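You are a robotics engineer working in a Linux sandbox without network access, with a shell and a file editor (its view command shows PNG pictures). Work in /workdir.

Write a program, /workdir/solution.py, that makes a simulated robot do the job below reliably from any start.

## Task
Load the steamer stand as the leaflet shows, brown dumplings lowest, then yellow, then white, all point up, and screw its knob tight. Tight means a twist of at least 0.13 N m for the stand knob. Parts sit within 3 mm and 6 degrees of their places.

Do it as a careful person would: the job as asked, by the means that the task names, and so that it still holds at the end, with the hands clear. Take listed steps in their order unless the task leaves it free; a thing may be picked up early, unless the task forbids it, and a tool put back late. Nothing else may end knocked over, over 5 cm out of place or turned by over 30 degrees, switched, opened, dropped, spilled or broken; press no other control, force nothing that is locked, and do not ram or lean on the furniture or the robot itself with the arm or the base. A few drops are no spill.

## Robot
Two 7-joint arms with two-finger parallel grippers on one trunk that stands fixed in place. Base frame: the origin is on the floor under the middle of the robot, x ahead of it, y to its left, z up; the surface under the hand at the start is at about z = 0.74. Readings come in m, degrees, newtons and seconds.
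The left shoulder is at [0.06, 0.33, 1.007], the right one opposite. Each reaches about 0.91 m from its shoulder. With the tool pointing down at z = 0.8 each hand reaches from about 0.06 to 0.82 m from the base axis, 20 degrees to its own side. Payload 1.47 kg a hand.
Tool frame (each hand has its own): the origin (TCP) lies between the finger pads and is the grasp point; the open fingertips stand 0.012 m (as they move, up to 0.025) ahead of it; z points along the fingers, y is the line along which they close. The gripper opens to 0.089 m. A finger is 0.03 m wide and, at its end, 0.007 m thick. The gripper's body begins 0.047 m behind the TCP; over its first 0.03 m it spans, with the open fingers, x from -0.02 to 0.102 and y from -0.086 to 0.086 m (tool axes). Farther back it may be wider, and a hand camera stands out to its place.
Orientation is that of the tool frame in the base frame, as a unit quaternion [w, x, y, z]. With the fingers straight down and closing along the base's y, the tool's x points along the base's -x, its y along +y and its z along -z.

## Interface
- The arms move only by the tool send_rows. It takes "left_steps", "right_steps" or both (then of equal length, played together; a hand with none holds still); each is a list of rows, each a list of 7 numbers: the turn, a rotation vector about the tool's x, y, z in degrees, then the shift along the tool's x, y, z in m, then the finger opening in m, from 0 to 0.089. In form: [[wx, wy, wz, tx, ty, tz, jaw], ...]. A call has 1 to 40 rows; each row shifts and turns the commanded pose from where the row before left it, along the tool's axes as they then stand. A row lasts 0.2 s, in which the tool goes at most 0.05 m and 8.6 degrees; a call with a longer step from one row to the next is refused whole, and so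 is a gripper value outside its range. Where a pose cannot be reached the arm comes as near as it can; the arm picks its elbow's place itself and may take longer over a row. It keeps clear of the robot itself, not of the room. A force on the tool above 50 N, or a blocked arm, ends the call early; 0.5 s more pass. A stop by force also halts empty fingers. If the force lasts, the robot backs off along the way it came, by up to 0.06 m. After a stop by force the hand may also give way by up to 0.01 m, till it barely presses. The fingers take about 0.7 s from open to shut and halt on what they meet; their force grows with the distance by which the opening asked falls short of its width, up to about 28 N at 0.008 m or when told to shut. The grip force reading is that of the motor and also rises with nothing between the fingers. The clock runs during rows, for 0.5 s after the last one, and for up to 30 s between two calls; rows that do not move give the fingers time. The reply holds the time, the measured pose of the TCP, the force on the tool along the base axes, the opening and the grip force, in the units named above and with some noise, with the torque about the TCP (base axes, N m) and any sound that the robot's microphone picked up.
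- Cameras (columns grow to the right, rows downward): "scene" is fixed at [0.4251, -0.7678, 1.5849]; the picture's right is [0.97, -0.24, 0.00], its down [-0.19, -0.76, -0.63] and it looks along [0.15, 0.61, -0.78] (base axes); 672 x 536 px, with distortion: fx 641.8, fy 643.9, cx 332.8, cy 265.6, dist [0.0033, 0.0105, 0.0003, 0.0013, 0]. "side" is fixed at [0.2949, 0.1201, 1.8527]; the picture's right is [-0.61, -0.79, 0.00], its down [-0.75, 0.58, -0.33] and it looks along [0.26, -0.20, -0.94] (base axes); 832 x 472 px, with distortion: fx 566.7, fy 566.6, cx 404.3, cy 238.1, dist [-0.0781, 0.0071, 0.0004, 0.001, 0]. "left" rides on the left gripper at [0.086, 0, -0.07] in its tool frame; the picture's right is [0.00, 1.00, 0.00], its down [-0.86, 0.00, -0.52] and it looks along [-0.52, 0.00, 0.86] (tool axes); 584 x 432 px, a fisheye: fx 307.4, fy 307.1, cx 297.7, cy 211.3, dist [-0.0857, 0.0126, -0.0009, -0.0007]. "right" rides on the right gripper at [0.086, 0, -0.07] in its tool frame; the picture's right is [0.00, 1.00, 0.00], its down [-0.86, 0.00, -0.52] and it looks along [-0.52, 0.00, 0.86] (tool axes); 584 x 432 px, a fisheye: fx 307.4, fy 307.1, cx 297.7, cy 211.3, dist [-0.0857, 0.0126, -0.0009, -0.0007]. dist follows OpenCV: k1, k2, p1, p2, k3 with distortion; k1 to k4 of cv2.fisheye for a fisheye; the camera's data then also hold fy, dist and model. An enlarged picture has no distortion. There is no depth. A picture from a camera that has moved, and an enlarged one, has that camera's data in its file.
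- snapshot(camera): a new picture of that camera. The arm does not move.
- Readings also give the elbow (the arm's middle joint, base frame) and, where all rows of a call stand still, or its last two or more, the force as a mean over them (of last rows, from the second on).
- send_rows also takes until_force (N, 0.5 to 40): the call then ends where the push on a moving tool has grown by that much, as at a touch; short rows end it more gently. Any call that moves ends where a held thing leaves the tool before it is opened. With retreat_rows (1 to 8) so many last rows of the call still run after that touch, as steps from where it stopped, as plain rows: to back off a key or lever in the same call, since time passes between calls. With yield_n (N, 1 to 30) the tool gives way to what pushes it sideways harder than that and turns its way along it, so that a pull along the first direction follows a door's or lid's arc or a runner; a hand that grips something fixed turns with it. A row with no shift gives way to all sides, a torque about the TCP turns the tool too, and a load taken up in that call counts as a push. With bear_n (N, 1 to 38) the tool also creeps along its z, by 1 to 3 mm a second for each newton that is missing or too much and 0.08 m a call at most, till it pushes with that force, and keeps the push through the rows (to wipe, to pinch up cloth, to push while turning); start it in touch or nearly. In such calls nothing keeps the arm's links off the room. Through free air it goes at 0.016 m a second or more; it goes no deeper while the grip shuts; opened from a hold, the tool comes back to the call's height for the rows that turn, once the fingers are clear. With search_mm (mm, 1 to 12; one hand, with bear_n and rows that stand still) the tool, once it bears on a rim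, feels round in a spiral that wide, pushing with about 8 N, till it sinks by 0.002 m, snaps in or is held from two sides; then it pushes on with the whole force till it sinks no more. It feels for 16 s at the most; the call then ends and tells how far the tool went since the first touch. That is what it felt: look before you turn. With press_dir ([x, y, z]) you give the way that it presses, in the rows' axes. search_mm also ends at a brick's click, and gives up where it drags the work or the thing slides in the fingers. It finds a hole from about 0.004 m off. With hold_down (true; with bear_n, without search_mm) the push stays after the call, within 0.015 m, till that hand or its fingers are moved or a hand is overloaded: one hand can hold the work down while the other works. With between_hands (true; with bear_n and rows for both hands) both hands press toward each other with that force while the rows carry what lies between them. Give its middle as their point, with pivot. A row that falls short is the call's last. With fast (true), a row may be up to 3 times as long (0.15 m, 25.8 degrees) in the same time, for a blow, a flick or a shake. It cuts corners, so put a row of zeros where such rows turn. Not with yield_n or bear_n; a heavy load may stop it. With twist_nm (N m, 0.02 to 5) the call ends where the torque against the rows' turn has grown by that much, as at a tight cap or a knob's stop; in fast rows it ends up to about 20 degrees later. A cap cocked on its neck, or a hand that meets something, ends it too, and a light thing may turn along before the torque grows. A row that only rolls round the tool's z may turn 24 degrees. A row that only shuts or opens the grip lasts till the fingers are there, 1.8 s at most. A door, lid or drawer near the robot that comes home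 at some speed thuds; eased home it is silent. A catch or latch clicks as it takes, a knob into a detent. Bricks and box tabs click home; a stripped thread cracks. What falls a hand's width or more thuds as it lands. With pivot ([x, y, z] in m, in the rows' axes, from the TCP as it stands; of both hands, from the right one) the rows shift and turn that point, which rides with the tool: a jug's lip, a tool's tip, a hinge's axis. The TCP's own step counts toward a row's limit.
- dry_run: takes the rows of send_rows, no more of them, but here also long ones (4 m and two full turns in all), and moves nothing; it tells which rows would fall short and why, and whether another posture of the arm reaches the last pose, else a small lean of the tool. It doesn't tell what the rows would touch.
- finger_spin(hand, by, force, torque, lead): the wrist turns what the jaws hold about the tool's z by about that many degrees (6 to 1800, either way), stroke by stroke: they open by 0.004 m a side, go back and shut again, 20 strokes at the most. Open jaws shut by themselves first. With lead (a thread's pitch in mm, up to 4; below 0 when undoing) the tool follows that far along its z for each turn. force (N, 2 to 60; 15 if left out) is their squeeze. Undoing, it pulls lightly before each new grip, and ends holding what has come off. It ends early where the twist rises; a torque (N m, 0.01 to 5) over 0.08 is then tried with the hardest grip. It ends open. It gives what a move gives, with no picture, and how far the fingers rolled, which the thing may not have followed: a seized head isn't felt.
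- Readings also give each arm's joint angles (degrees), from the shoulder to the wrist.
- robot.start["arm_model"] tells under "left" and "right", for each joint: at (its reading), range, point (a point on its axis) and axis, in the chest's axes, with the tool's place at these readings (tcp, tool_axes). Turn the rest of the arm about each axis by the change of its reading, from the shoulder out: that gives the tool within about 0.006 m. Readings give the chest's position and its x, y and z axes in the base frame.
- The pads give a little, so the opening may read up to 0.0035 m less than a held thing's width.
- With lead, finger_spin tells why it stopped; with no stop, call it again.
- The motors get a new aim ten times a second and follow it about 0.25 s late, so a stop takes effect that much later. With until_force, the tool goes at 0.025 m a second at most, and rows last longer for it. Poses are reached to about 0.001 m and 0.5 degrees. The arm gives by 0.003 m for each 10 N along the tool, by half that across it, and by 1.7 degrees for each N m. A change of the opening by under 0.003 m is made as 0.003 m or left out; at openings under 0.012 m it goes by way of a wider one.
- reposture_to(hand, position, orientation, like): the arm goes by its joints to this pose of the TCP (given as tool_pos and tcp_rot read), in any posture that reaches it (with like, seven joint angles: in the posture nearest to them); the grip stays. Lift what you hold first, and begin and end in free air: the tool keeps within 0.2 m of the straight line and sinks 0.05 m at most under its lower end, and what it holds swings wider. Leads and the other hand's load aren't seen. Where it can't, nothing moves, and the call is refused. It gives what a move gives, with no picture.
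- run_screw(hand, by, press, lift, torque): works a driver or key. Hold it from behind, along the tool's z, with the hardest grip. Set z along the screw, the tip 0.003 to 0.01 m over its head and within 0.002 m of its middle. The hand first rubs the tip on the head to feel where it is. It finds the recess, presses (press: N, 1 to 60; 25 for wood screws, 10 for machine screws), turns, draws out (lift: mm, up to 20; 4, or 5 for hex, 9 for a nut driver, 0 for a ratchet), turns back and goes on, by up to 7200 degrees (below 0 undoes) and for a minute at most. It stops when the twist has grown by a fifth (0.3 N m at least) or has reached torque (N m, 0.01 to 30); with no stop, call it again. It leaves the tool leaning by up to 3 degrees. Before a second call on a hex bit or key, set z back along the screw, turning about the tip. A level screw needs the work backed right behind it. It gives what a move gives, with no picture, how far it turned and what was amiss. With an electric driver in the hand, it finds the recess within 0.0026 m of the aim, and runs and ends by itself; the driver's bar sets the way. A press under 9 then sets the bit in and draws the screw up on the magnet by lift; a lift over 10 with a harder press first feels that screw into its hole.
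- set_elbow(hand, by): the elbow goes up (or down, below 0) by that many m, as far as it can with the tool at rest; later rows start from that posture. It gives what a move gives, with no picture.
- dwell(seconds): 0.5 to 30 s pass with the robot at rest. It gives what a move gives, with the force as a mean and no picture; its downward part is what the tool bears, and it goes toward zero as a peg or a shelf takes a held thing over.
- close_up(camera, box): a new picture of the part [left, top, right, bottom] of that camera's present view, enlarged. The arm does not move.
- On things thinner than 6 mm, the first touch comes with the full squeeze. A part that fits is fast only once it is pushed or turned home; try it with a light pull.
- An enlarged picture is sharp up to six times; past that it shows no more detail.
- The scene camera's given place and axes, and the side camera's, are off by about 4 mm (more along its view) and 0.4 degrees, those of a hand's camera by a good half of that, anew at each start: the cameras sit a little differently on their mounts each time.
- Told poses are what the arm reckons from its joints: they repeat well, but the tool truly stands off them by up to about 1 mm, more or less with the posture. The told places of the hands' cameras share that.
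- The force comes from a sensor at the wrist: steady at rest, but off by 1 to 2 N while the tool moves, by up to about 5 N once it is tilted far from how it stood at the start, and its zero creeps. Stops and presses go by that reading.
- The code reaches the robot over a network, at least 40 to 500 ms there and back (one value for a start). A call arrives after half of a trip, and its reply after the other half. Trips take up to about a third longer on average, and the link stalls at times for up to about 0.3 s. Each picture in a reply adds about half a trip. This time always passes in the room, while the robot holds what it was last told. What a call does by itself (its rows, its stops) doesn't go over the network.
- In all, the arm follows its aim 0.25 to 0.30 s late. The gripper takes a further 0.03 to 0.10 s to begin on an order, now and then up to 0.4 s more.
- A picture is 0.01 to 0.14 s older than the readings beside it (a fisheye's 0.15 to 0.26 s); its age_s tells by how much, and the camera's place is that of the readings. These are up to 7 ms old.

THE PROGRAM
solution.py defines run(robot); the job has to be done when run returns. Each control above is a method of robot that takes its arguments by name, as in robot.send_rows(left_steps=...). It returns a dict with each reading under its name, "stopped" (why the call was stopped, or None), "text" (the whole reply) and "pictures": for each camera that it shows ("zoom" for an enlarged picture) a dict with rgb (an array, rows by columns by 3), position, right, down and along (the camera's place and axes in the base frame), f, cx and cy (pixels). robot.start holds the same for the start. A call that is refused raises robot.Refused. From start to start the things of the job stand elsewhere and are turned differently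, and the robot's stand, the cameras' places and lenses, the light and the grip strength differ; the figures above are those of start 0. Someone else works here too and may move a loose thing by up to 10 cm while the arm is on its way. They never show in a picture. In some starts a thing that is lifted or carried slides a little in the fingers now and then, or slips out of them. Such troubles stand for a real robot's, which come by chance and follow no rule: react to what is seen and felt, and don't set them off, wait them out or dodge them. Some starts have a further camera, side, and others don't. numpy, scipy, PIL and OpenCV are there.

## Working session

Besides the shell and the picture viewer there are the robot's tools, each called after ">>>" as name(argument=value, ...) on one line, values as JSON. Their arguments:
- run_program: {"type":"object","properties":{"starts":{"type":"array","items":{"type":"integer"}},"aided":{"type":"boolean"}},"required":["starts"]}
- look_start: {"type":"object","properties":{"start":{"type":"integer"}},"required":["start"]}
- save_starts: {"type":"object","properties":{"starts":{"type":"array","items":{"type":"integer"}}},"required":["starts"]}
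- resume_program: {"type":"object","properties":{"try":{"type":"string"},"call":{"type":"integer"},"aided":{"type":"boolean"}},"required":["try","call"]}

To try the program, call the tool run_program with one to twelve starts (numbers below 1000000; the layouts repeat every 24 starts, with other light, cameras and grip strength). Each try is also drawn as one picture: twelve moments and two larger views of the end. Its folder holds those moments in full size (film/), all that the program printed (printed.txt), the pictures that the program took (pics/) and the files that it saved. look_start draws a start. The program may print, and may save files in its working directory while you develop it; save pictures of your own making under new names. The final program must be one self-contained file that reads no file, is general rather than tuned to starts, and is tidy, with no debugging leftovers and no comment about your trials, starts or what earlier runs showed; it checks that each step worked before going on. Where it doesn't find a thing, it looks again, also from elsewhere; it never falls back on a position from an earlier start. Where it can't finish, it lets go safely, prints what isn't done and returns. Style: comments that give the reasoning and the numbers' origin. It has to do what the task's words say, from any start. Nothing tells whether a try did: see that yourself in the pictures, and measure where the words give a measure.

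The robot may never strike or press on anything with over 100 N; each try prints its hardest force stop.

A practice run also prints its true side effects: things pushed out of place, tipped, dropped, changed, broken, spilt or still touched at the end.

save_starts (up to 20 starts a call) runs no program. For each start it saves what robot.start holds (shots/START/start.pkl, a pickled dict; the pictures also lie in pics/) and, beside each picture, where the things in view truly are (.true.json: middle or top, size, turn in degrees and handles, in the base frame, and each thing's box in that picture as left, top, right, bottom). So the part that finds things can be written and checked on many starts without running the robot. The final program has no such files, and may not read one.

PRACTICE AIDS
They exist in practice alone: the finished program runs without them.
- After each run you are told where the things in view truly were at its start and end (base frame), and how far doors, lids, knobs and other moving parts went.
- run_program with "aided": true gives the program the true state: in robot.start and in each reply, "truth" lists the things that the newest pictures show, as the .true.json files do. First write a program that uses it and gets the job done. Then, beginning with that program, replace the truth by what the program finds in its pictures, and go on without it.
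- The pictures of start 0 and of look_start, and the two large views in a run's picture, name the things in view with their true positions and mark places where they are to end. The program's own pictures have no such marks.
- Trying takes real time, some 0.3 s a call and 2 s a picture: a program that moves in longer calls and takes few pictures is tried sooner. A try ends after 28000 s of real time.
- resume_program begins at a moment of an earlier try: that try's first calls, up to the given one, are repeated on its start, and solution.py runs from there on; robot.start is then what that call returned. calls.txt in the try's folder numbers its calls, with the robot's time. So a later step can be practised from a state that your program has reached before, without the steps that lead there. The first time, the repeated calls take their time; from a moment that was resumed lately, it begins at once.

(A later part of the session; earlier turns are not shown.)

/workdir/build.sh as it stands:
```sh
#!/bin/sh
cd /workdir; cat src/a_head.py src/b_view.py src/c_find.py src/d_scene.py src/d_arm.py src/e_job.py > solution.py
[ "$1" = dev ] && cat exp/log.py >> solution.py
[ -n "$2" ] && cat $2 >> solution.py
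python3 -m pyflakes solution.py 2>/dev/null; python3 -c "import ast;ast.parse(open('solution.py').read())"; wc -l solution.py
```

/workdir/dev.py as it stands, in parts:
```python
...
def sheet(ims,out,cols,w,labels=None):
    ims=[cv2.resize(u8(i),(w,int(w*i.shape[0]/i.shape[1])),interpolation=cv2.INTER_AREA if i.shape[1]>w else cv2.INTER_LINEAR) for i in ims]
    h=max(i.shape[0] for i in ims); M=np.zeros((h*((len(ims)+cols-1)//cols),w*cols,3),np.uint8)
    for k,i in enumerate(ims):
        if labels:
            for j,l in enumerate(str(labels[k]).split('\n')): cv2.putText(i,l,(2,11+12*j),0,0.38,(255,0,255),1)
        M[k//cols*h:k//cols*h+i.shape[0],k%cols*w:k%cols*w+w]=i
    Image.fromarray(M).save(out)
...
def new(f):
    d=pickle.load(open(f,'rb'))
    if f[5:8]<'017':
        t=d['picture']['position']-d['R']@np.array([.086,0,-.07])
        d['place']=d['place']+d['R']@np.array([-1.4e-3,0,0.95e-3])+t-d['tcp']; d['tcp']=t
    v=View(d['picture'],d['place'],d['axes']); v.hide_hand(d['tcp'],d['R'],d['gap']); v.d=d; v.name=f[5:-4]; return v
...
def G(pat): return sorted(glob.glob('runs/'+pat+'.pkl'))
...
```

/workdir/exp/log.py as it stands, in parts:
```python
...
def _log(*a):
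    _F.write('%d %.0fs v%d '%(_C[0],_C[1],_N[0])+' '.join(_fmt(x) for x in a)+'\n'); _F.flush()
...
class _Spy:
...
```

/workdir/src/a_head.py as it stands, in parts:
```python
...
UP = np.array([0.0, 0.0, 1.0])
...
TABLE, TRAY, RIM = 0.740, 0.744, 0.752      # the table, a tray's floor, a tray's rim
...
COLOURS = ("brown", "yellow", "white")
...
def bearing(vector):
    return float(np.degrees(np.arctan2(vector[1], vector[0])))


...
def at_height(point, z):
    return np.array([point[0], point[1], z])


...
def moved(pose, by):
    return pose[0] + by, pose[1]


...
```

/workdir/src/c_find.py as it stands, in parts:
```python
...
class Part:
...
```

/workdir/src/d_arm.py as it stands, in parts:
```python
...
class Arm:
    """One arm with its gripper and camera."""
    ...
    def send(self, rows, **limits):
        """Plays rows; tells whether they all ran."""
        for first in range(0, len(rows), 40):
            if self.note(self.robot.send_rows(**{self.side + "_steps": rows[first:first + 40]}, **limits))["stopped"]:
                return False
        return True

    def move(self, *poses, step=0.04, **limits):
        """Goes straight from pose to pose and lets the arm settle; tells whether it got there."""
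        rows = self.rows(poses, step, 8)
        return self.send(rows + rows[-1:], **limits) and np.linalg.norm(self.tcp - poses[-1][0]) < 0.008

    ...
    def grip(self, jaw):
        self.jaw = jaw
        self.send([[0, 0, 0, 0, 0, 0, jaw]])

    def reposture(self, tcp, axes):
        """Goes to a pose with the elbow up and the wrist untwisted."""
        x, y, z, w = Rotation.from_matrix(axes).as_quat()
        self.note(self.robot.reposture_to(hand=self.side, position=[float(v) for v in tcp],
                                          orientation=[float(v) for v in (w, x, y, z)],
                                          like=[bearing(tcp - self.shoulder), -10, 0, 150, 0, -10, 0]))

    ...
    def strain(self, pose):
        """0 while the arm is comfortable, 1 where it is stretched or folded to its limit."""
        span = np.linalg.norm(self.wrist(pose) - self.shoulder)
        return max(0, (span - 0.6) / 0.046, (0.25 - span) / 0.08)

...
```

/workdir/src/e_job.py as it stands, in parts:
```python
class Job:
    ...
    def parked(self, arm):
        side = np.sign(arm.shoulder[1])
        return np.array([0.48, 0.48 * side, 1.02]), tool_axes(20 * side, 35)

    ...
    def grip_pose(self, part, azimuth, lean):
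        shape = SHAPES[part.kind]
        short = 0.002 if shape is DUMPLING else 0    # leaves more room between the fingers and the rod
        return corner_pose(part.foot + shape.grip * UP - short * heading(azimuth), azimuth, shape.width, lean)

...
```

```bash
cd /workdir; cat runs/019_start24/log.txt runs/019_start27/log.txt | cut -c1-240 | grep -v "MISHAP\|fetch" | awk 'NR<200' | sed 's/ \[0\.[0-9]* -*0\.[0-9]* 0\.[0-9]*\]//g' | head -120; cat > t9.py <<'E'
from dev import *
ims=[];lab=[]
for f in G('019_start26/v01[4-7]*')+G('019_start26/v02[27]*')+G('019_start33/v014*')+G('019_start33/v025*')+G('019_start33/v05[23]*')+G('019_start24/*thread')[1:3]:
    v=new(f); ims.append(v.rgb); lab.append(v.name)
sheet(ims,'o.png',4,430,lab)
E
python3 t9.py
```

```text
31 71s v11 gripped [-0.0004 0.0004 -0.0002] 0.0160 28.0
34 78s v12 load 0.0160 28.8 <plate s1.00 tilt0.2 cup-35.7> <plate s0.92 tilt0.6 cup-155.7> True | truth steamer plate [0.2, 0.5, 0.3] tilt 0
35 78s v13 rod [-0.0001 0.0015 0.1590] 0.6130
37 82s v13 over [0.0006 -0.0006 -0.0003]
38 90s v13 seat -0.0001 [-0.7000 -0.1000 4.3]
43 104s v14 examine <brown s0.63 tilt0.0> <brown s0.66 tilt0.2 c1.52> | truth brown dumpling [0.7, -0.2, 0.7] tilt 0
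46 110s v14 gripped [0.0004 -0.0002 -0.0006] 0.0279 5.2
47 112s v14 cup 2.2 -85.0 -37.9
49 118s v15 load 0.0279 3.8 <brown s1.00 tilt0.1> <brown s0.42 tilt2.9 c1.25> True | truth brown dumpling [1.1, -0.7, 0.7] tilt 0
51 123s v15 down [-0.0001 -0.0001 -0.0003] None 0.0279
54 127s v16 placed <brown s0.44 tilt52.9 c1.12> | truth brown dumpling [-3.1, 6.5, -2.0] tilt 0
56 131s v17 examine <brown s0.61 tilt0.0> <brown s0.65 tilt0.9 c1.48> | truth brown dumpling [0.7, -0.3, 0.7] tilt 0
59 138s v17 gripped [-0.0005 -0.0005 -0.0005] 0.0283 4.0
60 140s v17 cup 2.8 90.0 33.7
62 146s v18 load 0.0283 3.8 <brown s1.00 tilt0.2> <brown s0.45 tilt3.8 c1.16> True | truth brown dumpling [0.5, 0.9, 0.4] tilt 0
64 152s v18 down [-0.0000 -0.0002 0.0003] None 0.0283
67 155s v19 placed <brown s0.41 tilt23.0 c1.20> | truth brown dumpling [-4.2, 0.0, -0.2] tilt 0
67 155s v19 placed <brown s0.40 tilt2.3 c1.20> | truth brown dumpling [0.1, 0.3, 0.2] tilt 0
69 161s v20 examine <brown s0.40 tilt0.0> <brown s0.33 tilt1.7 c1.54> | truth brown dumpling [0.3, -0.7, 0.7] tilt 0
72 167s v20 gripped [0.0001 0.0003 -0.0001] 0.0279 4.5
73 169s v20 cup 0.0000 0.0000 0.8553
75 174s v21 load 0.0279 3.9 <brown s1.00 tilt0.1> <brown s0.50 tilt3.7 c1.31> True | truth brown dumpling [1.5, -1.5, 0.0] tilt 0
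77 179s v21 down [0.0002 -0.0000 -0.0000] None 0.0279
80 183s v22 placed <brown s0.37 tilt51.3 c1.21> | truth brown dumpling [-0.0, -4.8, -1.9] tilt 0
80 183s v22 placed <brown s0.46 tilt40.1 c1.20> | truth brown dumpling [-2.5, 1.5, -1.1] tilt 0
80 183s v22 placed <brown s0.38 tilt0.6 c1.33> | truth brown dumpling [-0.1, 0.1, 0.2] tilt 0
82 188s v23 examine <sleeve s0.89 tilt0.0> <sleeve s0.71 tilt0.0> white | truth spacer sleeve [0.1, -0.4, 0.0] tilt 0
85 194s v23 gripped [-0.0004 -0.0002 -0.0001] 0.0156 28.1
88 203s v24 load 0.0156 27.4 <sleeve s1.00 tilt0.3> <sleeve s0.32 tilt0.0> True | truth spacer sleeve [0.2, -0.0, 0.5] tilt 0
89 203s v25 rod [-0.0004 -0.0001 0.1590] 0.3337
101 234s v30 load 0.0156 27.3 <sleeve s1.00 tilt0.1> <sleeve s0.31 tilt0.0> True | truth spacer sleeve [0.7, -0.6, 0.4] tilt 0
102 234s v31 rod [-0.0005 -0.0002 0.1590] 0.3198
114 264s v36 load 0.0156 27.9 <sleeve s1.00 tilt0.3> <sleeve s0.32 tilt0.0> True | truth spacer sleeve [0.5, -0.5, 0.1] tilt 1
115 264s v37 rod [-0.0009 0.0002 0.1590] 0.3322
127 295s v42 load 0.0156 27.5 <sleeve s1.00 tilt0.1> <sleeve s0.33 tilt0.0> True | truth spacer sleeve [0.2, -0.7, 1.0] tilt 1
128 295s v43 rod 0.3159
140 326s v48 load 0.0156 27.6 <sleeve s1.00 tilt0.0> <sleeve s0.35 tilt0.0> True | truth spacer sleeve [0.0, 0.3, 0.6] tilt 2
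141 326s v49 rod [-0.0011 0.0007 0.1590] 0.3329
153 357s v54 load 0.0156 28.2 <sleeve s1.00 tilt0.2> <sleeve s0.32 tilt0.0> True | truth spacer sleeve [0.0, -0.3, 0.8] tilt 2
154 357s v55 rod [-0.0007 0.0007 0.1590] 0.3158
154 357s v55 END cpu 34
31 66s v11 gripped 0.0160 28.0
34 72s v12 load 0.0160 28.4 <plate s1.00 tilt0.1 cup-27.6> <plate s0.83 tilt1.2 cup-27.6> True | truth steamer plate [0.1, 1.6, -0.9] tilt 1
35 72s v13 rod [-0.0004 0.0028 0.1590] 0.6061
37 76s v13 over [-0.0684 -0.2174 0.1419]
38 83s v13 seat -0.0012 [-1.9000 0.2000 4.7]
43 96s v14 examine <brown s0.68 tilt0.0> <brown s0.71 tilt0.8 c1.54> | truth brown dumpling [0.6, -0.8, 0.7] tilt 0
46 102s v14 gripped [-0.0003 0.0008 0.0004] 0.0284 3.8
47 104s v14 cup 2.6 -90.0 -33.3
49 110s v15 load 0.0284 3.7 <brown s1.00 tilt0.6> <brown s0.45 tilt3.0 c1.29> True | truth brown dumpling [0.5, -0.5, -0.0] tilt 1
51 114s v15 down None 0.0284
54 118s v16 placed <brown s0.44 tilt39.0 c1.25> | truth brown dumpling [-1.7, 8.6, -1.0] tilt 0
56 124s v17 examine <brown s0.53 tilt0.0> <brown s0.42 tilt0.8 c1.50> | truth brown dumpling [0.3, -1.0, 0.7] tilt 0
59 130s v17 gripped [-0.0000 -0.0006 0.0000] 0.0287 2.9
60 131s v17 cup 2.4 90.0 32.3
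62 136s v18 load 0.0287 3.2 <brown s1.00 tilt0.3> <brown s0.52 tilt3.6 c1.40> True | truth brown dumpling [1.3, 0.5, -0.0] tilt 0
64 141s v18 down [-0.0004 -0.0008 -0.0009] None 0.0287
67 144s v19 placed <brown s0.41 tilt10.5 c1.41> | truth brown dumpling [-1.1, 1.7, 0.2] tilt 0
67 144s v19 placed <brown s0.49 tilt2.3 c1.41> | truth brown dumpling [1.2, -0.5, 0.2] tilt 0
69 151s v20 examine <brown s0.67 tilt0.0> <brown s0.73 tilt0.7 c1.66> | truth brown dumpling [0.0, -0.8, 0.7] tilt 0
72 156s v20 gripped 0.0287 2.7
73 158s v20 cup 0.0000 0.0000 -0.5251
75 161s v21 load 0.0287 2.9 <brown s1.00 tilt0.1> <brown s0.46 tilt2.6 c1.36> True | truth brown dumpling [0.9, -1.1, 0.8] tilt 0
77 166s v21 down [-0.0001 -0.0002 0.0002] None 0.0287
80 169s v22 placed <brown s0.38 tilt44.6 c1.14> | truth brown dumpling [-4.5, -3.2, -1.4] tilt 0
80 169s v22 placed <brown s0.54 tilt11.3 c1.30> | truth brown dumpling [0.9, -0.7, 0.1] tilt 0
80 169s v22 placed <brown s0.43 tilt1.2 c1.53> | truth brown dumpling [2.0, -0.8, 0.2] tilt 0
82 174s v23 examine <sleeve s0.93 tilt0.0> <sleeve s0.69 tilt0.0> None | truth spacer sleeve [0.1, -0.6, 0.0] tilt 0
85 180s v23 gripped 0.0156 27.7
88 187s v24 load 0.0156 28.2 <sleeve s1.00 tilt0.1> <sleeve s0.38 tilt0.0> True | truth spacer sleeve [1.4, -0.7, 0.3] tilt 0
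89 187s v25 rod [-0.0007 0.0004 0.1590] 0.4450
91 191s v25 over [0.0006 -0.0015 -0.0002] [-0.0259 -0.0427 0.3374]
92 198s v25 seat 0.0006 [-0.4000 0.3000 0.5000]
100 217s v26 gripped [0.0001 0.0003 -0.0009] 0.0160 27.7
103 223s v27 load 0.0160 27.8 <plate s1.00 tilt0.1 cup91.7> <plate s0.58 tilt0.8 cup-148.4> True | truth steamer plate [-0.0, 1.8, -1.4] tilt 1
104 223s v28 rod [-0.0002 0.0023 0.1590] 0.6112
106 227s v28 over [-0.0005 -0.0004 0.0005] [-0.0920 -0.1132 -0.5366]
107 233s v28 seat -0.0013 [-2.3 0.1000 5.5]
112 246s v29 examine <yellow s0.75 tilt0.0> <yellow s0.90 tilt0.6 c1.54> | truth yellow dumpling [0.9, -0.8, 0.7] tilt 0
115 252s v29 gripped 0.0284 3.2
116 253s v29 cup 2.3 -90.0 -33.8
118 259s v30 load 0.0284 4.0 <yellow s1.00 tilt0.2> <yellow s0.50 tilt2.4 c1.25> True | truth yellow dumpling [0.3, 0.3, -0.8] tilt 0
120 264s v30 down [0.0001 0.0004 -0.0001] None 0.0284
123 267s v31 placed <yellow s0.56 tilt3.1 c1.37> | truth yellow dumpling [-1.2, 0.3, 0.2] tilt 0
125 273s v32 examine <yellow s0.82 tilt0.0> <yellow s0.90 tilt0.8 c1.49> | truth yellow dumpling [0.1, -0.5, 0.7] tilt 0
128 278s v32 gripped 0.0284 3.5
129 280s v32 cup 2.2 85.0 37.4
131 287s v33 load 0.0284 2.4 <yellow s1.00 tilt0.2> <yellow s0.49 tilt2.1 c1.33> True | truth yellow dumpling [1.3, -0.7, 0.4] tilt 0
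133 292s v33 down [0.0003 0.0000 -0.0005] None 0.0284
136 296s v34 placed <yellow s0.56 tilt52.3 c1.28> | truth yellow dumpling [3.8, -1.5, -2.0] tilt 0
136 296s v34 placed <yellow s0.67 tilt1.7 c1.51> | truth yellow dumpling [0.9, -0.7, 0.2] tilt 0
138 300s v35 examine <yellow s0.79 tilt0.0> <yellow s0.92 tilt0.2 c1.53> | truth yellow dumpling [0.5, -1.1, 0.7] tilt 0
141 306s v35 gripped [-0.0003 -0.0004 0.0002] 0.0284 3.4
142 307s v35 cup 0.0000 0.0000 -0.5927
144 311s v36 load 0.0284 2.7 <yellow s1.00 tilt0.4> <yellow s0.31 tilt4.5 c1.35> True | truth yellow dumpling [1.2, -1.9, 0.5] tilt 0
146 316s v36 down [-0.0000 0.0007 0.0005] None 0.0284
149 319s v37 placed <yellow s0.50 tilt0.7 c1.35> | truth yellow dumpling [1.1, -1.2, 0.2] tilt 0
149 319s v37 placed <yellow s0.64 tilt12.0 c1.27> | truth yellow dumpling [0.8, -1.2, 0.1] tilt 0
149 319s v37 placed <yellow s0.57 tilt1.1 c1.69> | truth yellow dumpling [1.3, -0.9, 0.2] tilt 0
151 324s v38 examine <sleeve s0.94 tilt0.0> <sleeve s0.71 tilt0.0> None | truth spacer sleeve [-0.2, -1.3, 0.0] tilt 0
154 329s v38 gripped [-0.0000 0.0003 0.0005] 0.0156 28.0
157 336s v39 load 0.0156 27.7 <sleeve s1.00 tilt0.5> <sleeve s0.29 tilt0.0> True | truth spacer sleeve [0.7, -0.3, 0.1] tilt 0
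158 336s v40 rod [-0.0005 0.0005 0.1590] 0.3603
170 366s v45 load 0.0156 28.5 <sleeve s1.00 tilt0.4> <sleeve s0.31 tilt0.0> True | truth spacer sleeve [0.6, -0.9, 0.6] tilt 1
171 366s v46 rod 0.3651
183 394s v51 load 0.0156 27.5 <sleeve s1.00 tilt0.2> <sleeve s0.31 tilt0.0> True | truth spacer sleeve [1.0, -0.7, 0.4] tilt 1
184 394s v52 rod 0.3724
196 423s v57 load 0.0156 27.5 <sleeve s1.00 tilt0.1> <sleeve s0.31 tilt0.0> True | truth spacer sleeve [1.0, -1.3, 0.4] tilt 1
197 423s v58 rod 0.3710
209 452s v63 load 0.0156 28.1 <sleeve s1.00 tilt0.1> <sleeve s0.31 tilt0.0> True | truth spacer sleeve [0.9, -1.3, -0.2] tilt 1
210 452s v64 rod 0.3740
222 481s v69 load 0.0156 27.4 <sleeve s1.00 tilt0.2> <sleeve s0.31 tilt0.0> True | truth spacer sleeve [0.4, -0.8, 0.6] tilt 1
223 481s v70 rod 0.3694
223 481s v70 END cpu 43
```

View /workdir/o.png

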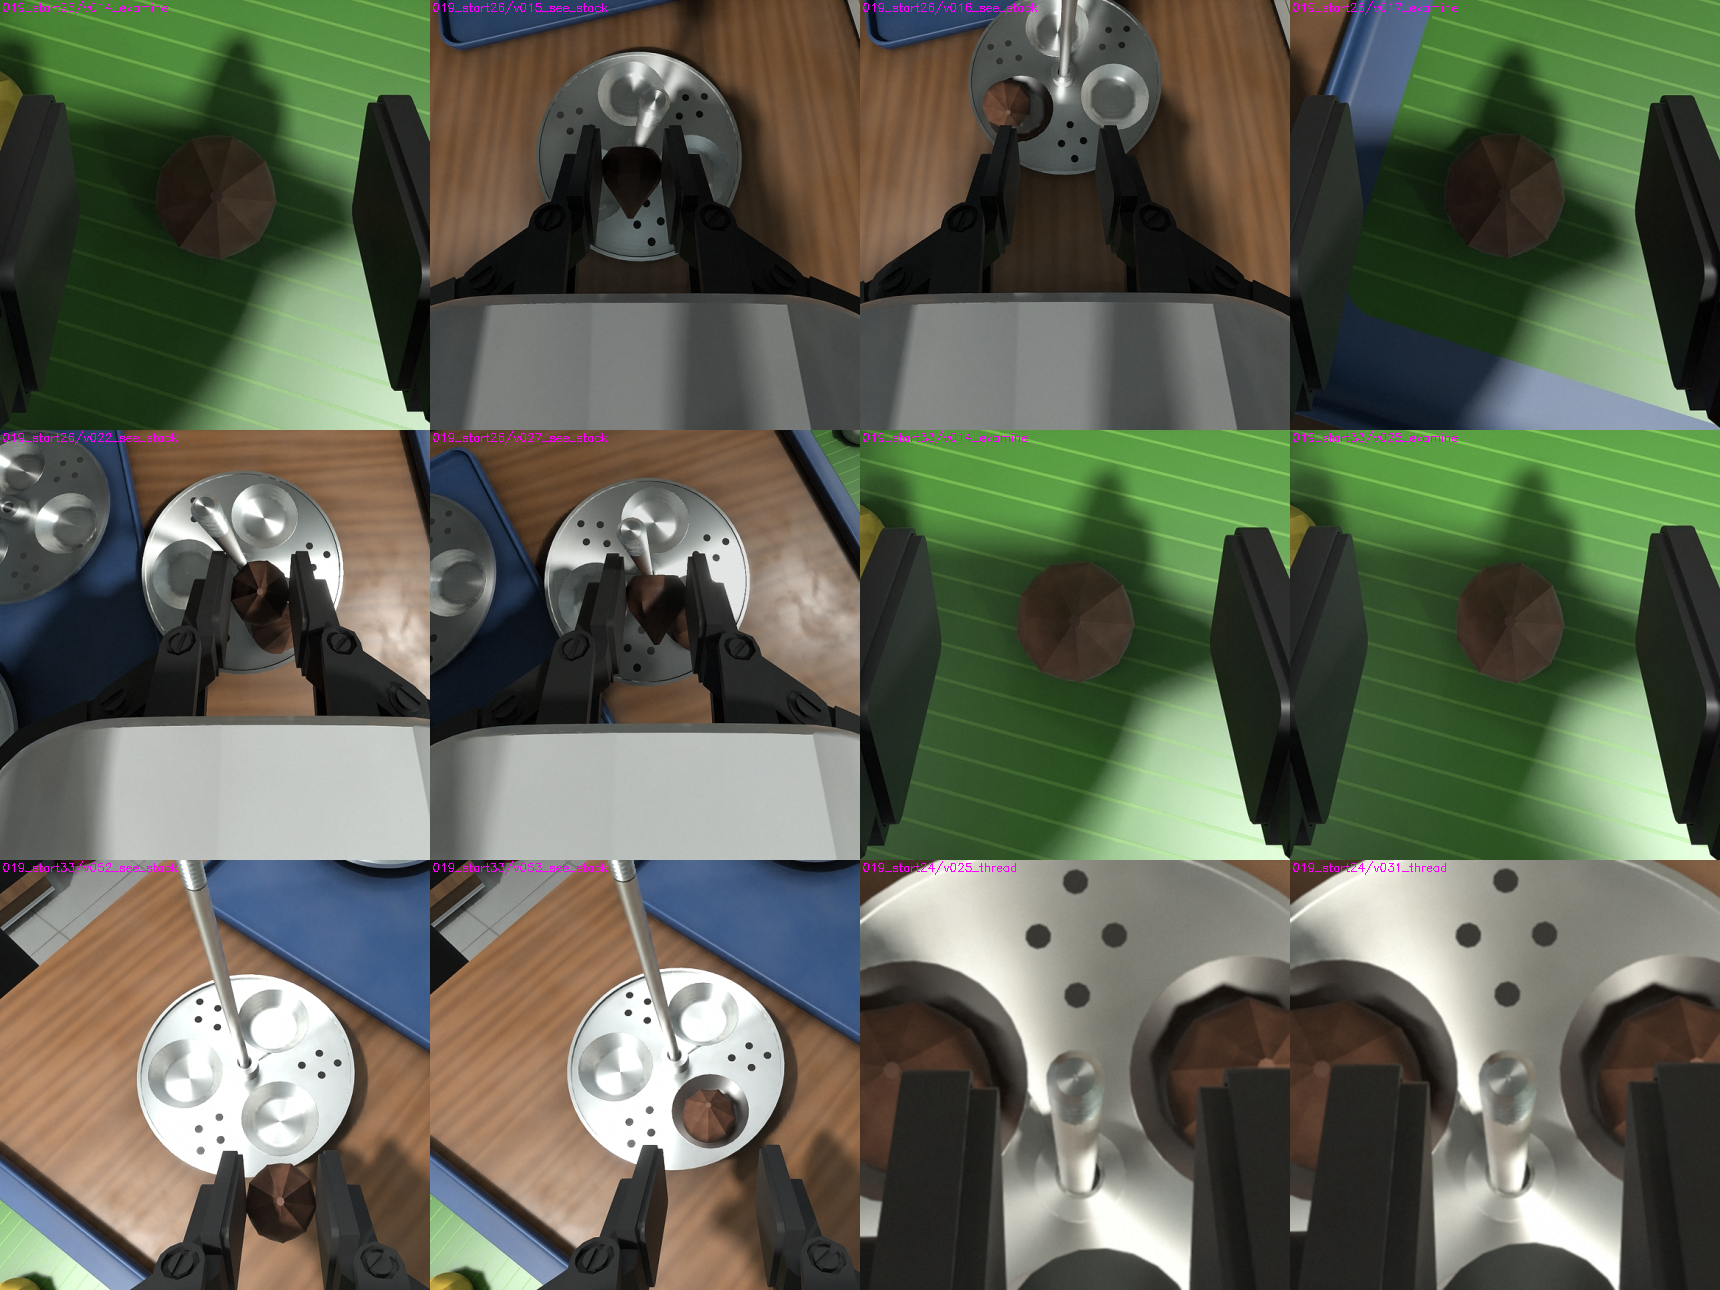

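```bash
cd /workdir; sed -n 40,50p runs/019_start33/calls.txt; cat > exp/g1.py <<'E'

def run(robot):
    robot=_Spy(robot); a=Arm(robot,'right')
    def p(t): _log(t,a.gap,a.squeeze,a.force,a.reply['stopped'])
    p('start')
    a.grip(0.027); p('grip'); print(a.reply['text'][-900:])
    for k in range(3): a.send([[0,0,0,0,0,0,a.jaw]]*2); p('still')
    for k in range(4):
        a.grip(0.044); p('open'); a.grip(0.027); p('grip')
E
./build.sh dev exp/g1.py
```

```text
40 84.2 s send_rows
41 90.5 s send_rows
42 95.1 s send_rows
43 95.2 s close_up
44 97.0 s send_rows
45 99.4 s send_rows
46 100.6 s send_rows
47 101.5 s send_rows
48 105.7 s send_rows
49 108.7 s send_rows
50 108.8 s close_up
1181 solution.py
```

>>> resume_program(try="019_start33", call=45, aided=true)

```text
start 33: the program ran to its end; ended at 112 s after 12 calls; force stops 0; side effects: st brown1 broken; st brown1 is still touched; picture: runs/020_start33/film.png
truly, at the start (base frame, m): steamer stand middle [0.529, 0.09, 0.819], turned 9.0 degrees; steamer plate middle [0.459, 0.34, 0.755], turned -88.0 degrees; brown dumpling middle [0.432, -0.103, 0.759], turned 95.0 degrees; brown dumpling middle [0.523, -0.166, 0.759], turned 135.0 degrees; brown dumpling middle [0.657, -0.216, 0.759], turned -137.0 degrees; spacer sleeve middle [0.432, -0.327, 0.755], turned 95.0 degrees; steamer plate middle [0.594, 0.426, 0.755], turned -88.0 degrees; yellow dumpling middle [0.517, -0.096, 0.759], turned 104.0 degrees; yellow dumpling middle [0.609, -0.099, 0.759], turned -50.0 degrees; yellow dumpling middle [0.444, -0.243, 0.759], turned -176.0 degrees; spacer sleeve middle [0.497, -0.321, 0.755], turned 95.0 degrees; steamer plate middle [0.601, 0.266, 0.755], turned -88.0 degrees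; white dumpling middle [0.664, -0.278, 0.759], turned -141.0 degrees; white dumpling middle [0.438, -0.173, 0.759], turned 153.0 degrees; white dumpling middle [0.529, -0.235, 0.759], turned -167.0 degrees; spacer sleeve middle [0.563, -0.316, 0.755], turned 95.0 degrees
truly, at the end (base frame, m): steamer stand middle [0.529, 0.091, 0.82], turned 9.0 degrees; steamer plate middle [0.459, 0.34, 0.755], turned -88.0 degrees; brown dumpling middle [0.432, -0.103, 0.759], turned 95.0 degrees; brown dumpling middle [0.523, -0.166, 0.76], turned 137.0 degrees; brown dumpling middle [0.657, -0.216, 0.759], turned -137.0 degrees; spacer sleeve middle [0.432, -0.327, 0.755], turned 95.0 degrees; steamer plate middle [0.594, 0.426, 0.755], turned -88.0 degrees; yellow dumpling middle [0.517, -0.096, 0.759], turned 104.0 degrees; yellow dumpling middle [0.609, -0.099, 0.759], turned -50.0 degrees; yellow dumpling middle [0.444, -0.243, 0.759], turned -176.0 degrees; spacer sleeve middle [0.497, -0.321, 0.755], turned 95.0 degrees; steamer plate middle [0.529, 0.091, 0.765], turned -107.0 degrees; white dumpling middle [0.664, -0.278, 0.759], turned -141.0 degrees; white dumpling middle [0.438, -0.173, 0.759], turned 153.0 degrees; white dumpling middle [0.529, -0.235, 0.759], turned -167.0 degrees; spacer sleeve middle [0.563, -0.316, 0.755], turned 95.0 degrees
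time_s: 100.6
left_tool_pos: [0.4807, 0.48, 1.0206]
left_tcp_rot: [-0.051, 0.94, 0.166, 0.294]
left_wrist_force: [0.5, 1.1, 0.4]
left_mean force: [0.48, 1.14, 0.47]
left_wrist_torque: [-0.15, 0.1, -0.08]
left_finger_gap: 0.026
left_finger_force: 0.0
left_joint angles: [24.1, -36.3, -41.5, 145.7, -45.8, 34.0, 33.6]
left_elbow: [-0.055, 0.4199, 1.266]
right_tool_pos: [0.5151, -0.1691, 0.7769]
right_tcp_rot: [-0.067, 0.911, 0.16, 0.375]
right_wrist_force: [-0.4, -0.2, 0.1]
right_mean force: [-0.09, -0.37, -0.34]
right_wrist_torque: [0.05, -0.05, 0.02]
right_finger_gap: 0.0252
right_finger_force: 22.0
right_joint angles: [3.4, 28.9, 17.5, 153.1, 7.0, -46.1, -11.5]
right_elbow: [0.244, -0.3029, 1.2391]
right joints allow a turn about the tool's z of: [290.0, -290.0]
chest position: [0.0, -0.0, 1.007]
chest axes: [[1.0, 0.0, 0.0], [0.0, 1.0, 0.0], [0.0, 0.0, 1.0]]
```

```bash
cd /workdir; cat runs/020_start33/log.txt; grep -h gripped runs/019_start*/log.txt | awk '{print $(NF-1), $NF}' | tr '\n' ';'; grep -n "0.027\|0.028\|0.026" exp/e5.py | head; ls runs/007_start0 | head -20; grep -i "grip" runs/007_start0/printed.txt | head -20
```

```text
0 0s v0 start 0.0439 0.1000 [-0.1000 -0.5000 -0.4000] None
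1 101s v0 grip 0.0252 22.0 [-0.4000 -0.2000 0.1000] None
2 101s v0 STOPPED stopped in row 2 (right hand): the held thing left the tool; the commanded pose is now the  measured one
2 101s v0 still 0.0276 1.8000 [0.0000 -0.4000 -0.4000] stopped in row 2 (right hand): the held thing left the tool; the commanded pose is now the
3 102s v0 still 0.0271 1.3000 [0.0000 -0.4000 -0.3000] None
4 103s v0 still 0.0271 1.6000 [-0.1000 -0.3000 -0.3000] None
5 104s v0 open 0.0439 0.1000 [-0.1000 -0.3000 -0.4000] None
6 106s v0 grip 0.0268 2.4 [0.1000 -0.4000 -0.3000] None
7 106s v0 open 0.0444 0.0000 [0.0000 -0.3000 -0.4000] None
8 108s v0 grip 0.0268 1.7000 [0.0000 -0.4000 -0.3000] None
9 109s v0 open 0.0437 0.1000 [0.0000 -0.4000 -0.4000] None
10 110s v0 grip 0.0271 2.1 [-0.1000 -0.5000 -0.5000] None
11 111s v0 open 0.0439 0.1000 [0.0000 -0.4000 -0.5000] None
12 112s v0 STOPPED stopped in row 1 (right hand): the held thing left the tool; the commanded pose is now the  measured one
12 112s v0 grip 0.0276 1.8000 [0.0000 -0.4000 -0.4000] stopped in row 1 (right hand): the held thing left the tool; the commanded pose is now the
0.0160 28.0;0.0279 5.2;0.0283 4.0;0.0279 4.5;0.0156 28.1;0.0161 27.6;0.0284 3.3;0.0279 2.2;0.0279 3.4;0.0160 28.0;0.0284 3.8;0.0287 2.9;0.0287 2.7;0.0156 27.7;0.0160 27.7;0.0284 3.2;0.0284 3.5;0.0284 3.4;0.0156 28.0;0.0156 28.3;0.0252 21.8;0.0271 1.6000;0.0276 3.8;0.0281 3.2;18:        b.grip(h,0.026); p=b.cmd[h][0]
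38:            b.grip('right',0.027); b.go('right',p+0.02*U,step=0.01,quiet=True); b.go('right',np.r_[p[:2],0.95],quiet=True)
calls.txt
d00_a.pkl
d00_a.png
d00_h.pkl
d00_h.png
d00_z.pkl
d00_z.png
d01_a.pkl
d01_a.png
d01_h.pkl
d01_h.png
d01_z.pkl
d01_z.png
d02_a.pkl
d02_a.png
d02_h.pkl
d02_h.png
d02_z.pkl
d02_z.png
d10_a.pkl
grip left 0.0 0.016 28.0 [0.9, 0.8, 0.2]
grip left 0.026 0.0262 0.0 [0.4, 0.9, -0.3]
grip right 0.027 0.0285 4.4 [-0.4, 0.9, -0.3]
grip right 0.036 0.0361 0.0 [-0.3, 0.8, 0.6]
grip right 0.027 0.0285 3.5 [-0.5, 1.0, -0.7]
grip right 0.036 0.0365 0.1 [-0.3, 0.2, -0.6]
grip right 0.027 0.0285 4.2 [-0.6, 0.6, -0.6]
grip right 0.036 0.0365 0.0 [-0.6, 0.7, -0.6]
grip right 0.0 0.0156 28.3 [-0.7, 0.6, -0.1]
grip right 0.026 0.0255 0.0 [-0.7, 0.7, -0.4]
grip left 0.0 0.016 28.0 [0.2, 0.8, 0.0]
grip left 0.026 0.0262 0.0 [0.4, 0.7, -0.3]
grip right 0.027 0.0285 3.7 [-0.5, 0.6, -0.4]
grip right 0.036 0.0361 0.1 [-0.2, 0.6, 0.2]
grip right 0.027 0.0285 3.4 [-0.5, 0.4, -0.5]
grip right 0.036 0.0365 0.1 [-0.2, 0.1, -0.8]
grip right 0.027 0.0285 4.5 [-0.5, 0.6, -0.6]
grip right 0.036 0.0361 0.1 [-0.6, 0.6, -0.5]
grip right 0.0 0.0156 27.5 [-0.6, 0.6, -0.1]
grip right 0.026 0.0255 0.1 [-0.6, 0.6, -0.5]
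```

```bash
cd /workdir; cat > exp/g1.py <<'E'

def run(robot):
    robot=_Spy(robot); a=Arm(robot,'right')
    def p(t):
        r=[(a.gap,a.squeeze)]
        for k in range(2): a.send([[0,0,0,0,0,0,a.jaw]]*2); r.append((a.gap,a.squeeze))
        _log(t,a.jaw,r)
    for w in (.032,.031,.030,.0295,.029,.0285,.028,.0275):
        a.grip(w); p('from44'); a.grip(0.044)
    for w in (.029,.028,.027):
        a.grip(w+.003); a.grip(w); p('step3'); a.grip(0.044)
    a.grip(.036); a.grip(.027); p('from36'); a.grip(.044)
    a.grip(.027); p('from44'); a.grip(.044)
E
./build.sh dev exp/g1.py
```

```text
1185 solution.py
```

>>> resume_program(try="019_start33", call=45, aided=false)

```text
start 33: the program ran to its end; ended at 157 s after 56 calls; force stops 0; side effects: st brown1 broken; picture: runs/021_start33/film.png
truly, at the start (base frame, m): steamer stand middle [0.529, 0.09, 0.819], turned 9.0 degrees; steamer plate middle [0.459, 0.34, 0.755], turned -88.0 degrees; brown dumpling middle [0.432, -0.103, 0.759], turned 95.0 degrees; brown dumpling middle [0.523, -0.166, 0.759], turned 135.0 degrees; brown dumpling middle [0.657, -0.216, 0.759], turned -137.0 degrees; spacer sleeve middle [0.432, -0.327, 0.755], turned 95.0 degrees; steamer plate middle [0.594, 0.426, 0.755], turned -88.0 degrees; yellow dumpling middle [0.517, -0.096, 0.759], turned 104.0 degrees; yellow dumpling middle [0.609, -0.099, 0.759], turned -50.0 degrees; yellow dumpling middle [0.444, -0.243, 0.759], turned -176.0 degrees; spacer sleeve middle [0.497, -0.321, 0.755], turned 95.0 degrees; steamer plate middle [0.601, 0.266, 0.755], turned -88.0 degrees; white dumpling middle [0.664, -0.278, 0.759], turned -141.0 degrees; white dumpling middle [0.438, -0.173, 0.759],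 turned 153.0 degrees; white dumpling middle [0.529, -0.235, 0.759], turned -167.0 degrees; spacer sleeve middle [0.563, -0.316, 0.755], turned 95.0 degrees
truly, at the end (base frame, m): steamer stand middle [0.529, 0.091, 0.82], turned 9.0 degrees; steamer plate middle [0.459, 0.34, 0.755], turned -88.0 degrees; brown dumpling middle [0.432, -0.103, 0.759], turned 95.0 degrees; brown dumpling middle [0.523, -0.166, 0.759], turned 138.0 degrees; brown dumpling middle [0.657, -0.216, 0.759], turned -137.0 degrees; spacer sleeve middle [0.432, -0.327, 0.755], turned 95.0 degrees; steamer plate middle [0.594, 0.426, 0.755], turned -88.0 degrees; yellow dumpling middle [0.517, -0.096, 0.759], turned 104.0 degrees; yellow dumpling middle [0.609, -0.099, 0.759], turned -50.0 degrees; yellow dumpling middle [0.444, -0.243, 0.759], turned -176.0 degrees; spacer sleeve middle [0.497, -0.321, 0.755], turned 95.0 degrees; steamer plate middle [0.529, 0.091, 0.765], turned -107.0 degrees; white dumpling middle [0.664, -0.278, 0.759], turned -141.0 degrees; white dumpling middle [0.438, -0.173, 0.759], turned 153.0 degrees; white dumpling middle [0.529, -0.235, 0.759], turned -167.0 degrees; spacer sleeve middle [0.563, -0.316, 0.755], turned 95.0 degrees
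```

```bash
cd /workdir; cat runs/021_start33/log.txt
```

```text
3 103s v0 from44 0.0320 [[0.0319 0.0000] [0.0319 0.0000] [0.0319 0.1000]]
7 107s v0 from44 0.0310 [[0.0312 1.0000] [0.0312 0.8000] [0.0312 0.7000]]
9 109s v0 STOPPED stopped in row 1 (right hand): the held thing left the tool; the commanded pose is now the  measured one
11 111s v0 from44 0.0300 [[0.0304 0.1000] [0.0304 0.6000] [0.0307 0.7000]]
13 114s v0 STOPPED stopped in row 1 (right hand): the held thing left the tool; the commanded pose is now the  measured one
15 116s v0 from44 0.0295 [[0.0300 0.1000] [0.0300 0.9000] [0.0300 0.3000]]
18 118s v0 STOPPED stopped in row 2 (right hand): the held thing left the tool; the commanded pose is now the  measured one
19 120s v0 from44 0.0290 [[0.0276 15.6] [0.0295 1.3000] [0.0295 1.6000]]
23 124s v0 from44 0.0285 [[0.0293 1.5000] [0.0293 1.7000] [0.0293 1.8000]]
27 128s v0 from44 0.0280 [[0.0288 2.5] [0.0288 1.9000] [0.0288 1.9000]]
31 132s v0 from44 0.0275 [[0.0276 3.0] [0.0276 3.0] [0.0276 3.5]]
36 137s v0 step3 0.0290 [[0.0283 1.9000] [0.0288 2.0] [0.0283 1.9000]]
40 140s v0 STOPPED stopped in row 2 (right hand): the held thing left the tool; the commanded pose is now the  measured one
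41 142s v0 step3 0.0280 [[0.0271 15.4] [0.0293 3.3] [0.0288 2.3]]
44 145s v0 STOPPED stopped in row 1 (right hand): the held thing left the tool; the commanded pose is now the  measured one
46 147s v0 step3 0.0270 [[0.0295 0.1000] [0.0271 1.9000] [0.0271 1.7000]]
51 152s v0 from36 0.0270 [[0.0268 2.3] [0.0268 2.0] [0.0268 2.4]]
55 156s v0 from44 0.0270 [[0.0271 1.9000] [0.0271 2.0] [0.0271 1.7000]]
```

```bash
cd /workdir; awk 'NR>44{printf "%d:%.1f ", $1-45, $2-p} {p=$2}' runs/021_start33/calls.txt; cat > exp/g2.py <<'E'

def run(robot):
    tr=robot.start['truth']; robot=_Spy(robot); job=Job(robot); a=job.right
    for arm in job.arms:
        arm.move((at_height(arm.tcp, max(arm.tcp[2], 1.05)), arm.axes)); arm.reposture(*job.parked(arm))
    def row(j,dz=0): return [0,0,0,0,0,dz,j]
    def mode(k):
        return [(.044,[row(.027)]),(.044,[row(.029)]),(.044,[row(.028,1e-4),row(.028,-1e-4),row(.028)]),(.036,[row(.028)]),(.055,[row(.028)]),
                (.044,[row(.04,1e-4),row(.036,-1e-4),row(.032,1e-4),row(.028,-1e-4),row(.028)]),(.044,[row(.028)]*4),(.0325,[row(.028)]),(.044,[row(.030)])][k]
    for g0 in (.089,.08,.07,.06,.05):
        r=[]
        for n in range(3):
            a.grip(g0); a.send([row(.028,1e-3)]); r.append((a.gap,a.squeeze))
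        _log('air',g0,r)
    names=['brown0','brown1','brown2','yellow0','yellow1','yellow2','white0','white1','white2']
    ds=[t for c in COLOURS for t in tr if t['name']==c+' dumpling']
    for k,t in enumerate(ds):
        foot=at_height(t['centre'],TRAY if t['centre'][2]>.757 else TABLE); az=bearing(foot-a.shoulder)
        pose=job.grip_pose(Part('brown',foot),az,45)
        if a.strain(pose)>.9: continue
        g0,rows=mode(k); a.jaw=g0 if g0>.04 else .044
        a.move((at_height(a.tcp,.87),a.axes),(at_height(pose[0],.87),pose[1]),moved(pose,.035*UP)); a.move(pose,step=.005,until_force=4)
        r=[]
        for n in range(12):
            a.grip(g0); t0=a.reply['time_s']; a.send(rows); r.append('%.1f/%.1f/%.1f'%(a.gap*1e3,a.squeeze,a.reply['time_s']-t0))
        _F.write('mode %d %s %s\n'%(k,names[k],' '.join(r)))
        a.grip(.044)
    a.move(moved(a.pose,.1*UP))
E
./build.sh dev exp/g2.py
```

```text
0:2.4 1:1.2 2:1.0 3:1.0 4:1.0 5:1.0 6:1.0 7:1.0 8:1.0 9:1.5 10:1.0 11:1.0 12:1.0 13:1.5 14:1.0 15:1.0 16:1.1 17:1.2 18:0.6 19:1.0 20:1.0 21:1.0 22:1.0 23:1.0 24:1.0 25:1.1 26:1.0 27:1.0 28:1.0 29:1.0 30:1.0 31:1.0 32:1.0 33:1.0 34:1.4 35:1.0 36:1.0 37:1.0 38:1.1 39:0.8 40:0.6 41:1.0 42:1.0 43:1.0 44:1.6 45:1.0 46:1.0 47:1.0 48:1.0 49:1.2 50:1.0 51:1.0 52:1.0 53:1.0 54:1.1 55:1.0 56:1.0 1200 solution.py
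```

>>> run_program(starts=[33,27,26], aided=true)

```text
start 33: the program ran to its end; ended at 363 s after 278 calls; force stops 0; side effects: st brown0 broken; picture: runs/022_start33/film.png
truly, at the start (base frame, m): steamer stand middle [0.529, 0.09, 0.819], turned 9.0 degrees; steamer plate middle [0.459, 0.34, 0.755], turned -88.0 degrees; brown dumpling middle [0.432, -0.103, 0.759], turned 95.0 degrees; brown dumpling middle [0.523, -0.166, 0.759], turned 135.0 degrees; brown dumpling middle [0.657, -0.216, 0.759], turned -137.0 degrees; spacer sleeve middle [0.432, -0.327, 0.755], turned 95.0 degrees; steamer plate middle [0.594, 0.426, 0.755], turned -88.0 degrees; yellow dumpling middle [0.517, -0.096, 0.759], turned 104.0 degrees; yellow dumpling middle [0.609, -0.099, 0.759], turned -50.0 degrees; yellow dumpling middle [0.444, -0.243, 0.759], turned -176.0 degrees; spacer sleeve middle [0.497, -0.321, 0.755], turned 95.0 degrees; steamer plate middle [0.601, 0.266, 0.755], turned -88.0 degrees; white dumpling middle [0.664, -0.278, 0.759], turned -141.0 degrees; white dumpling middle [0.438, -0.173, 0.759], turned 153.0 degrees; white dumpling middle [0.529, -0.235, 0.759], turned -167.0 degrees; spacer sleeve middle [0.563, -0.316, 0.755], turned 95.0 degrees
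truly, at the end (base frame, m): steamer stand middle [0.529, 0.09, 0.819], turned 9.0 degrees; steamer plate middle [0.459, 0.34, 0.755], turned -88.0 degrees; brown dumpling middle [0.432, -0.103, 0.759], turned 94.0 degrees; brown dumpling middle [0.523, -0.167, 0.759], turned 136.0 degrees; brown dumpling middle [0.657, -0.216, 0.759], turned -139.0 degrees; spacer sleeve middle [0.432, -0.327, 0.755], turned 95.0 degrees; steamer plate middle [0.594, 0.426, 0.755], turned -88.0 degrees; yellow dumpling middle [0.516, -0.096, 0.759], turned 107.0 degrees; yellow dumpling middle [0.61, -0.099, 0.759], turned -49.0 degrees; yellow dumpling middle [0.444, -0.242, 0.759], turned -176.0 degrees; spacer sleeve middle [0.497, -0.321, 0.755], turned 95.0 degrees; steamer plate middle [0.601, 0.266, 0.755], turned -88.0 degrees; white dumpling middle [0.664, -0.278, 0.759], turned -140.0 degrees; white dumpling middle [0.438, -0.172, 0.759], turned 155.0 degrees; white dumpling middle [0.529, -0.235, 0.759], turned -167.0 degrees; spacer sleeve middle [0.563, -0.316, 0.755], turned 95.0 degrees

start 27: the program ran to its end; ended at 367 s after 278 calls; force stops 0; side effects: none; picture: runs/022_start27/film.png
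truly, at the start (base frame, m): steamer stand middle [0.551, -0.021, 0.819], turned -94.0 degrees; steamer plate middle [0.474, 0.252, 0.755], turned -92.0 degrees; brown dumpling middle [0.45, -0.18, 0.759], turned 90.0 degrees; brown dumpling middle [0.535, -0.25, 0.759], turned 130.0 degrees; brown dumpling middle [0.714, -0.142, 0.755], turned 134.0 degrees; spacer sleeve middle [0.43, -0.403, 0.755], turned 90.0 degrees; steamer plate middle [0.633, 0.347, 0.755], turned 8.0 degrees; yellow dumpling middle [0.535, -0.18, 0.759], turned 99.0 degrees; yellow dumpling middle [0.657, -0.408, 0.759], turned 29.0 degrees; yellow dumpling middle [0.45, -0.32, 0.759], turned 179.0 degrees; spacer sleeve middle [0.496, -0.403, 0.755], turned 90.0 degrees; steamer plate middle [0.619, 0.177, 0.755], turned 180.0 degrees; white dumpling middle [0.616, -0.264, 0.759], turned -120.0 degrees; white dumpling middle [0.45, -0.25, 0.759], turned 148.0 degrees; white dumpling middle [0.535, -0.32, 0.759], turned -172.0 degrees; spacer sleeve middle [0.562, -0.403, 0.755], turned 90.0 degrees
truly, at the end (base frame, m): steamer stand middle [0.551, -0.021, 0.819], turned -94.0 degrees; steamer plate middle [0.474, 0.252, 0.755], turned -92.0 degrees; brown dumpling middle [0.45, -0.179, 0.759], turned 89.0 degrees; brown dumpling middle [0.535, -0.25, 0.759], turned 128.0 degrees; brown dumpling middle [0.715, -0.141, 0.755], turned 133.0 degrees; spacer sleeve middle [0.43, -0.403, 0.755], turned 90.0 degrees; steamer plate middle [0.633, 0.347, 0.755], turned 8.0 degrees; yellow dumpling middle [0.535, -0.179, 0.759], turned 99.0 degrees; yellow dumpling middle [0.657, -0.408, 0.759], turned 29.0 degrees; yellow dumpling middle [0.451, -0.319, 0.759], turned -179.0 degrees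; spacer sleeve middle [0.496, -0.403, 0.755], turned 90.0 degrees; steamer plate middle [0.619, 0.177, 0.755], turned 180.0 degrees; white dumpling middle [0.616, -0.263, 0.759], turned -120.0 degrees; white dumpling middle [0.449, -0.25, 0.759], turned 147.0 degrees; white dumpling middle [0.535, -0.319, 0.759], turned -173.0 degrees; spacer sleeve middle [0.562, -0.403, 0.755], turned 90.0 degrees

start 26: the program ran to its end; ended at 409 s after 278 calls; force stops 0; side effects: none; picture: runs/022_start26/film.png
truly, at the start (base frame, m): steamer stand middle [0.664, 0.071, 0.819], turned -93.0 degrees; steamer plate middle [0.572, 0.327, 0.755], turned -79.0 degrees; brown dumpling middle [0.544, -0.089, 0.759], turned 91.0 degrees; brown dumpling middle [0.63, -0.158, 0.759], turned 131.0 degrees; brown dumpling middle [0.859, -0.194, 0.755], turned 105.0 degrees; spacer sleeve middle [0.527, -0.312, 0.755], turned 91.0 degrees; steamer plate middle [0.693, 0.431, 0.755], turned -79.0 degrees; yellow dumpling middle [0.629, -0.088, 0.759], turned 100.0 degrees; yellow dumpling middle [0.697, -0.238, 0.759], turned 63.0 degrees; yellow dumpling middle [0.546, -0.229, 0.759], turned 180.0 degrees; spacer sleeve middle [0.593, -0.311, 0.755], turned 91.0 degrees; steamer plate middle [0.722, 0.274, 0.755], turned -79.0 degrees; white dumpling middle [0.714, -0.086, 0.759], turned 109.0 degrees; white dumpling middle [0.545, -0.159, 0.759], turned 149.0 degrees; white dumpling middle [0.631, -0.228, 0.759], turned -171.0 degrees; spacer sleeve middle [0.659, -0.31, 0.755], turned 91.0 degrees
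truly, at the end (base frame, m): steamer stand middle [0.664, 0.071, 0.819], turned -93.0 degrees; steamer plate middle [0.572, 0.327, 0.755], turned -79.0 degrees; brown dumpling middle [0.544, -0.09, 0.759], turned 89.0 degrees; brown dumpling middle [0.63, -0.158, 0.759], turned 133.0 degrees; brown dumpling middle [0.945, -0.195, 0.755], turned 100.0 degrees; spacer sleeve middle [0.527, -0.312, 0.755], turned 91.0 degrees; steamer plate middle [0.693, 0.431, 0.755], turned -79.0 degrees; yellow dumpling middle [0.629, -0.088, 0.759], turned 100.0 degrees; yellow dumpling middle [0.697, -0.238, 0.759], turned 62.0 degrees; yellow dumpling middle [0.546, -0.229, 0.759], turned -177.0 degrees; spacer sleeve middle [0.593, -0.311, 0.755], turned 91.0 degrees; steamer plate middle [0.722, 0.274, 0.755], turned -79.0 degrees; white dumpling middle [0.714, -0.086, 0.759], turned 110.0 degrees; white dumpling middle [0.545, -0.16, 0.759], turned 150.0 degrees; white dumpling middle [0.631, -0.228, 0.759], turned -171.0 degrees; spacer sleeve middle [0.659, -0.31, 0.755], turned 91.0 degrees
```

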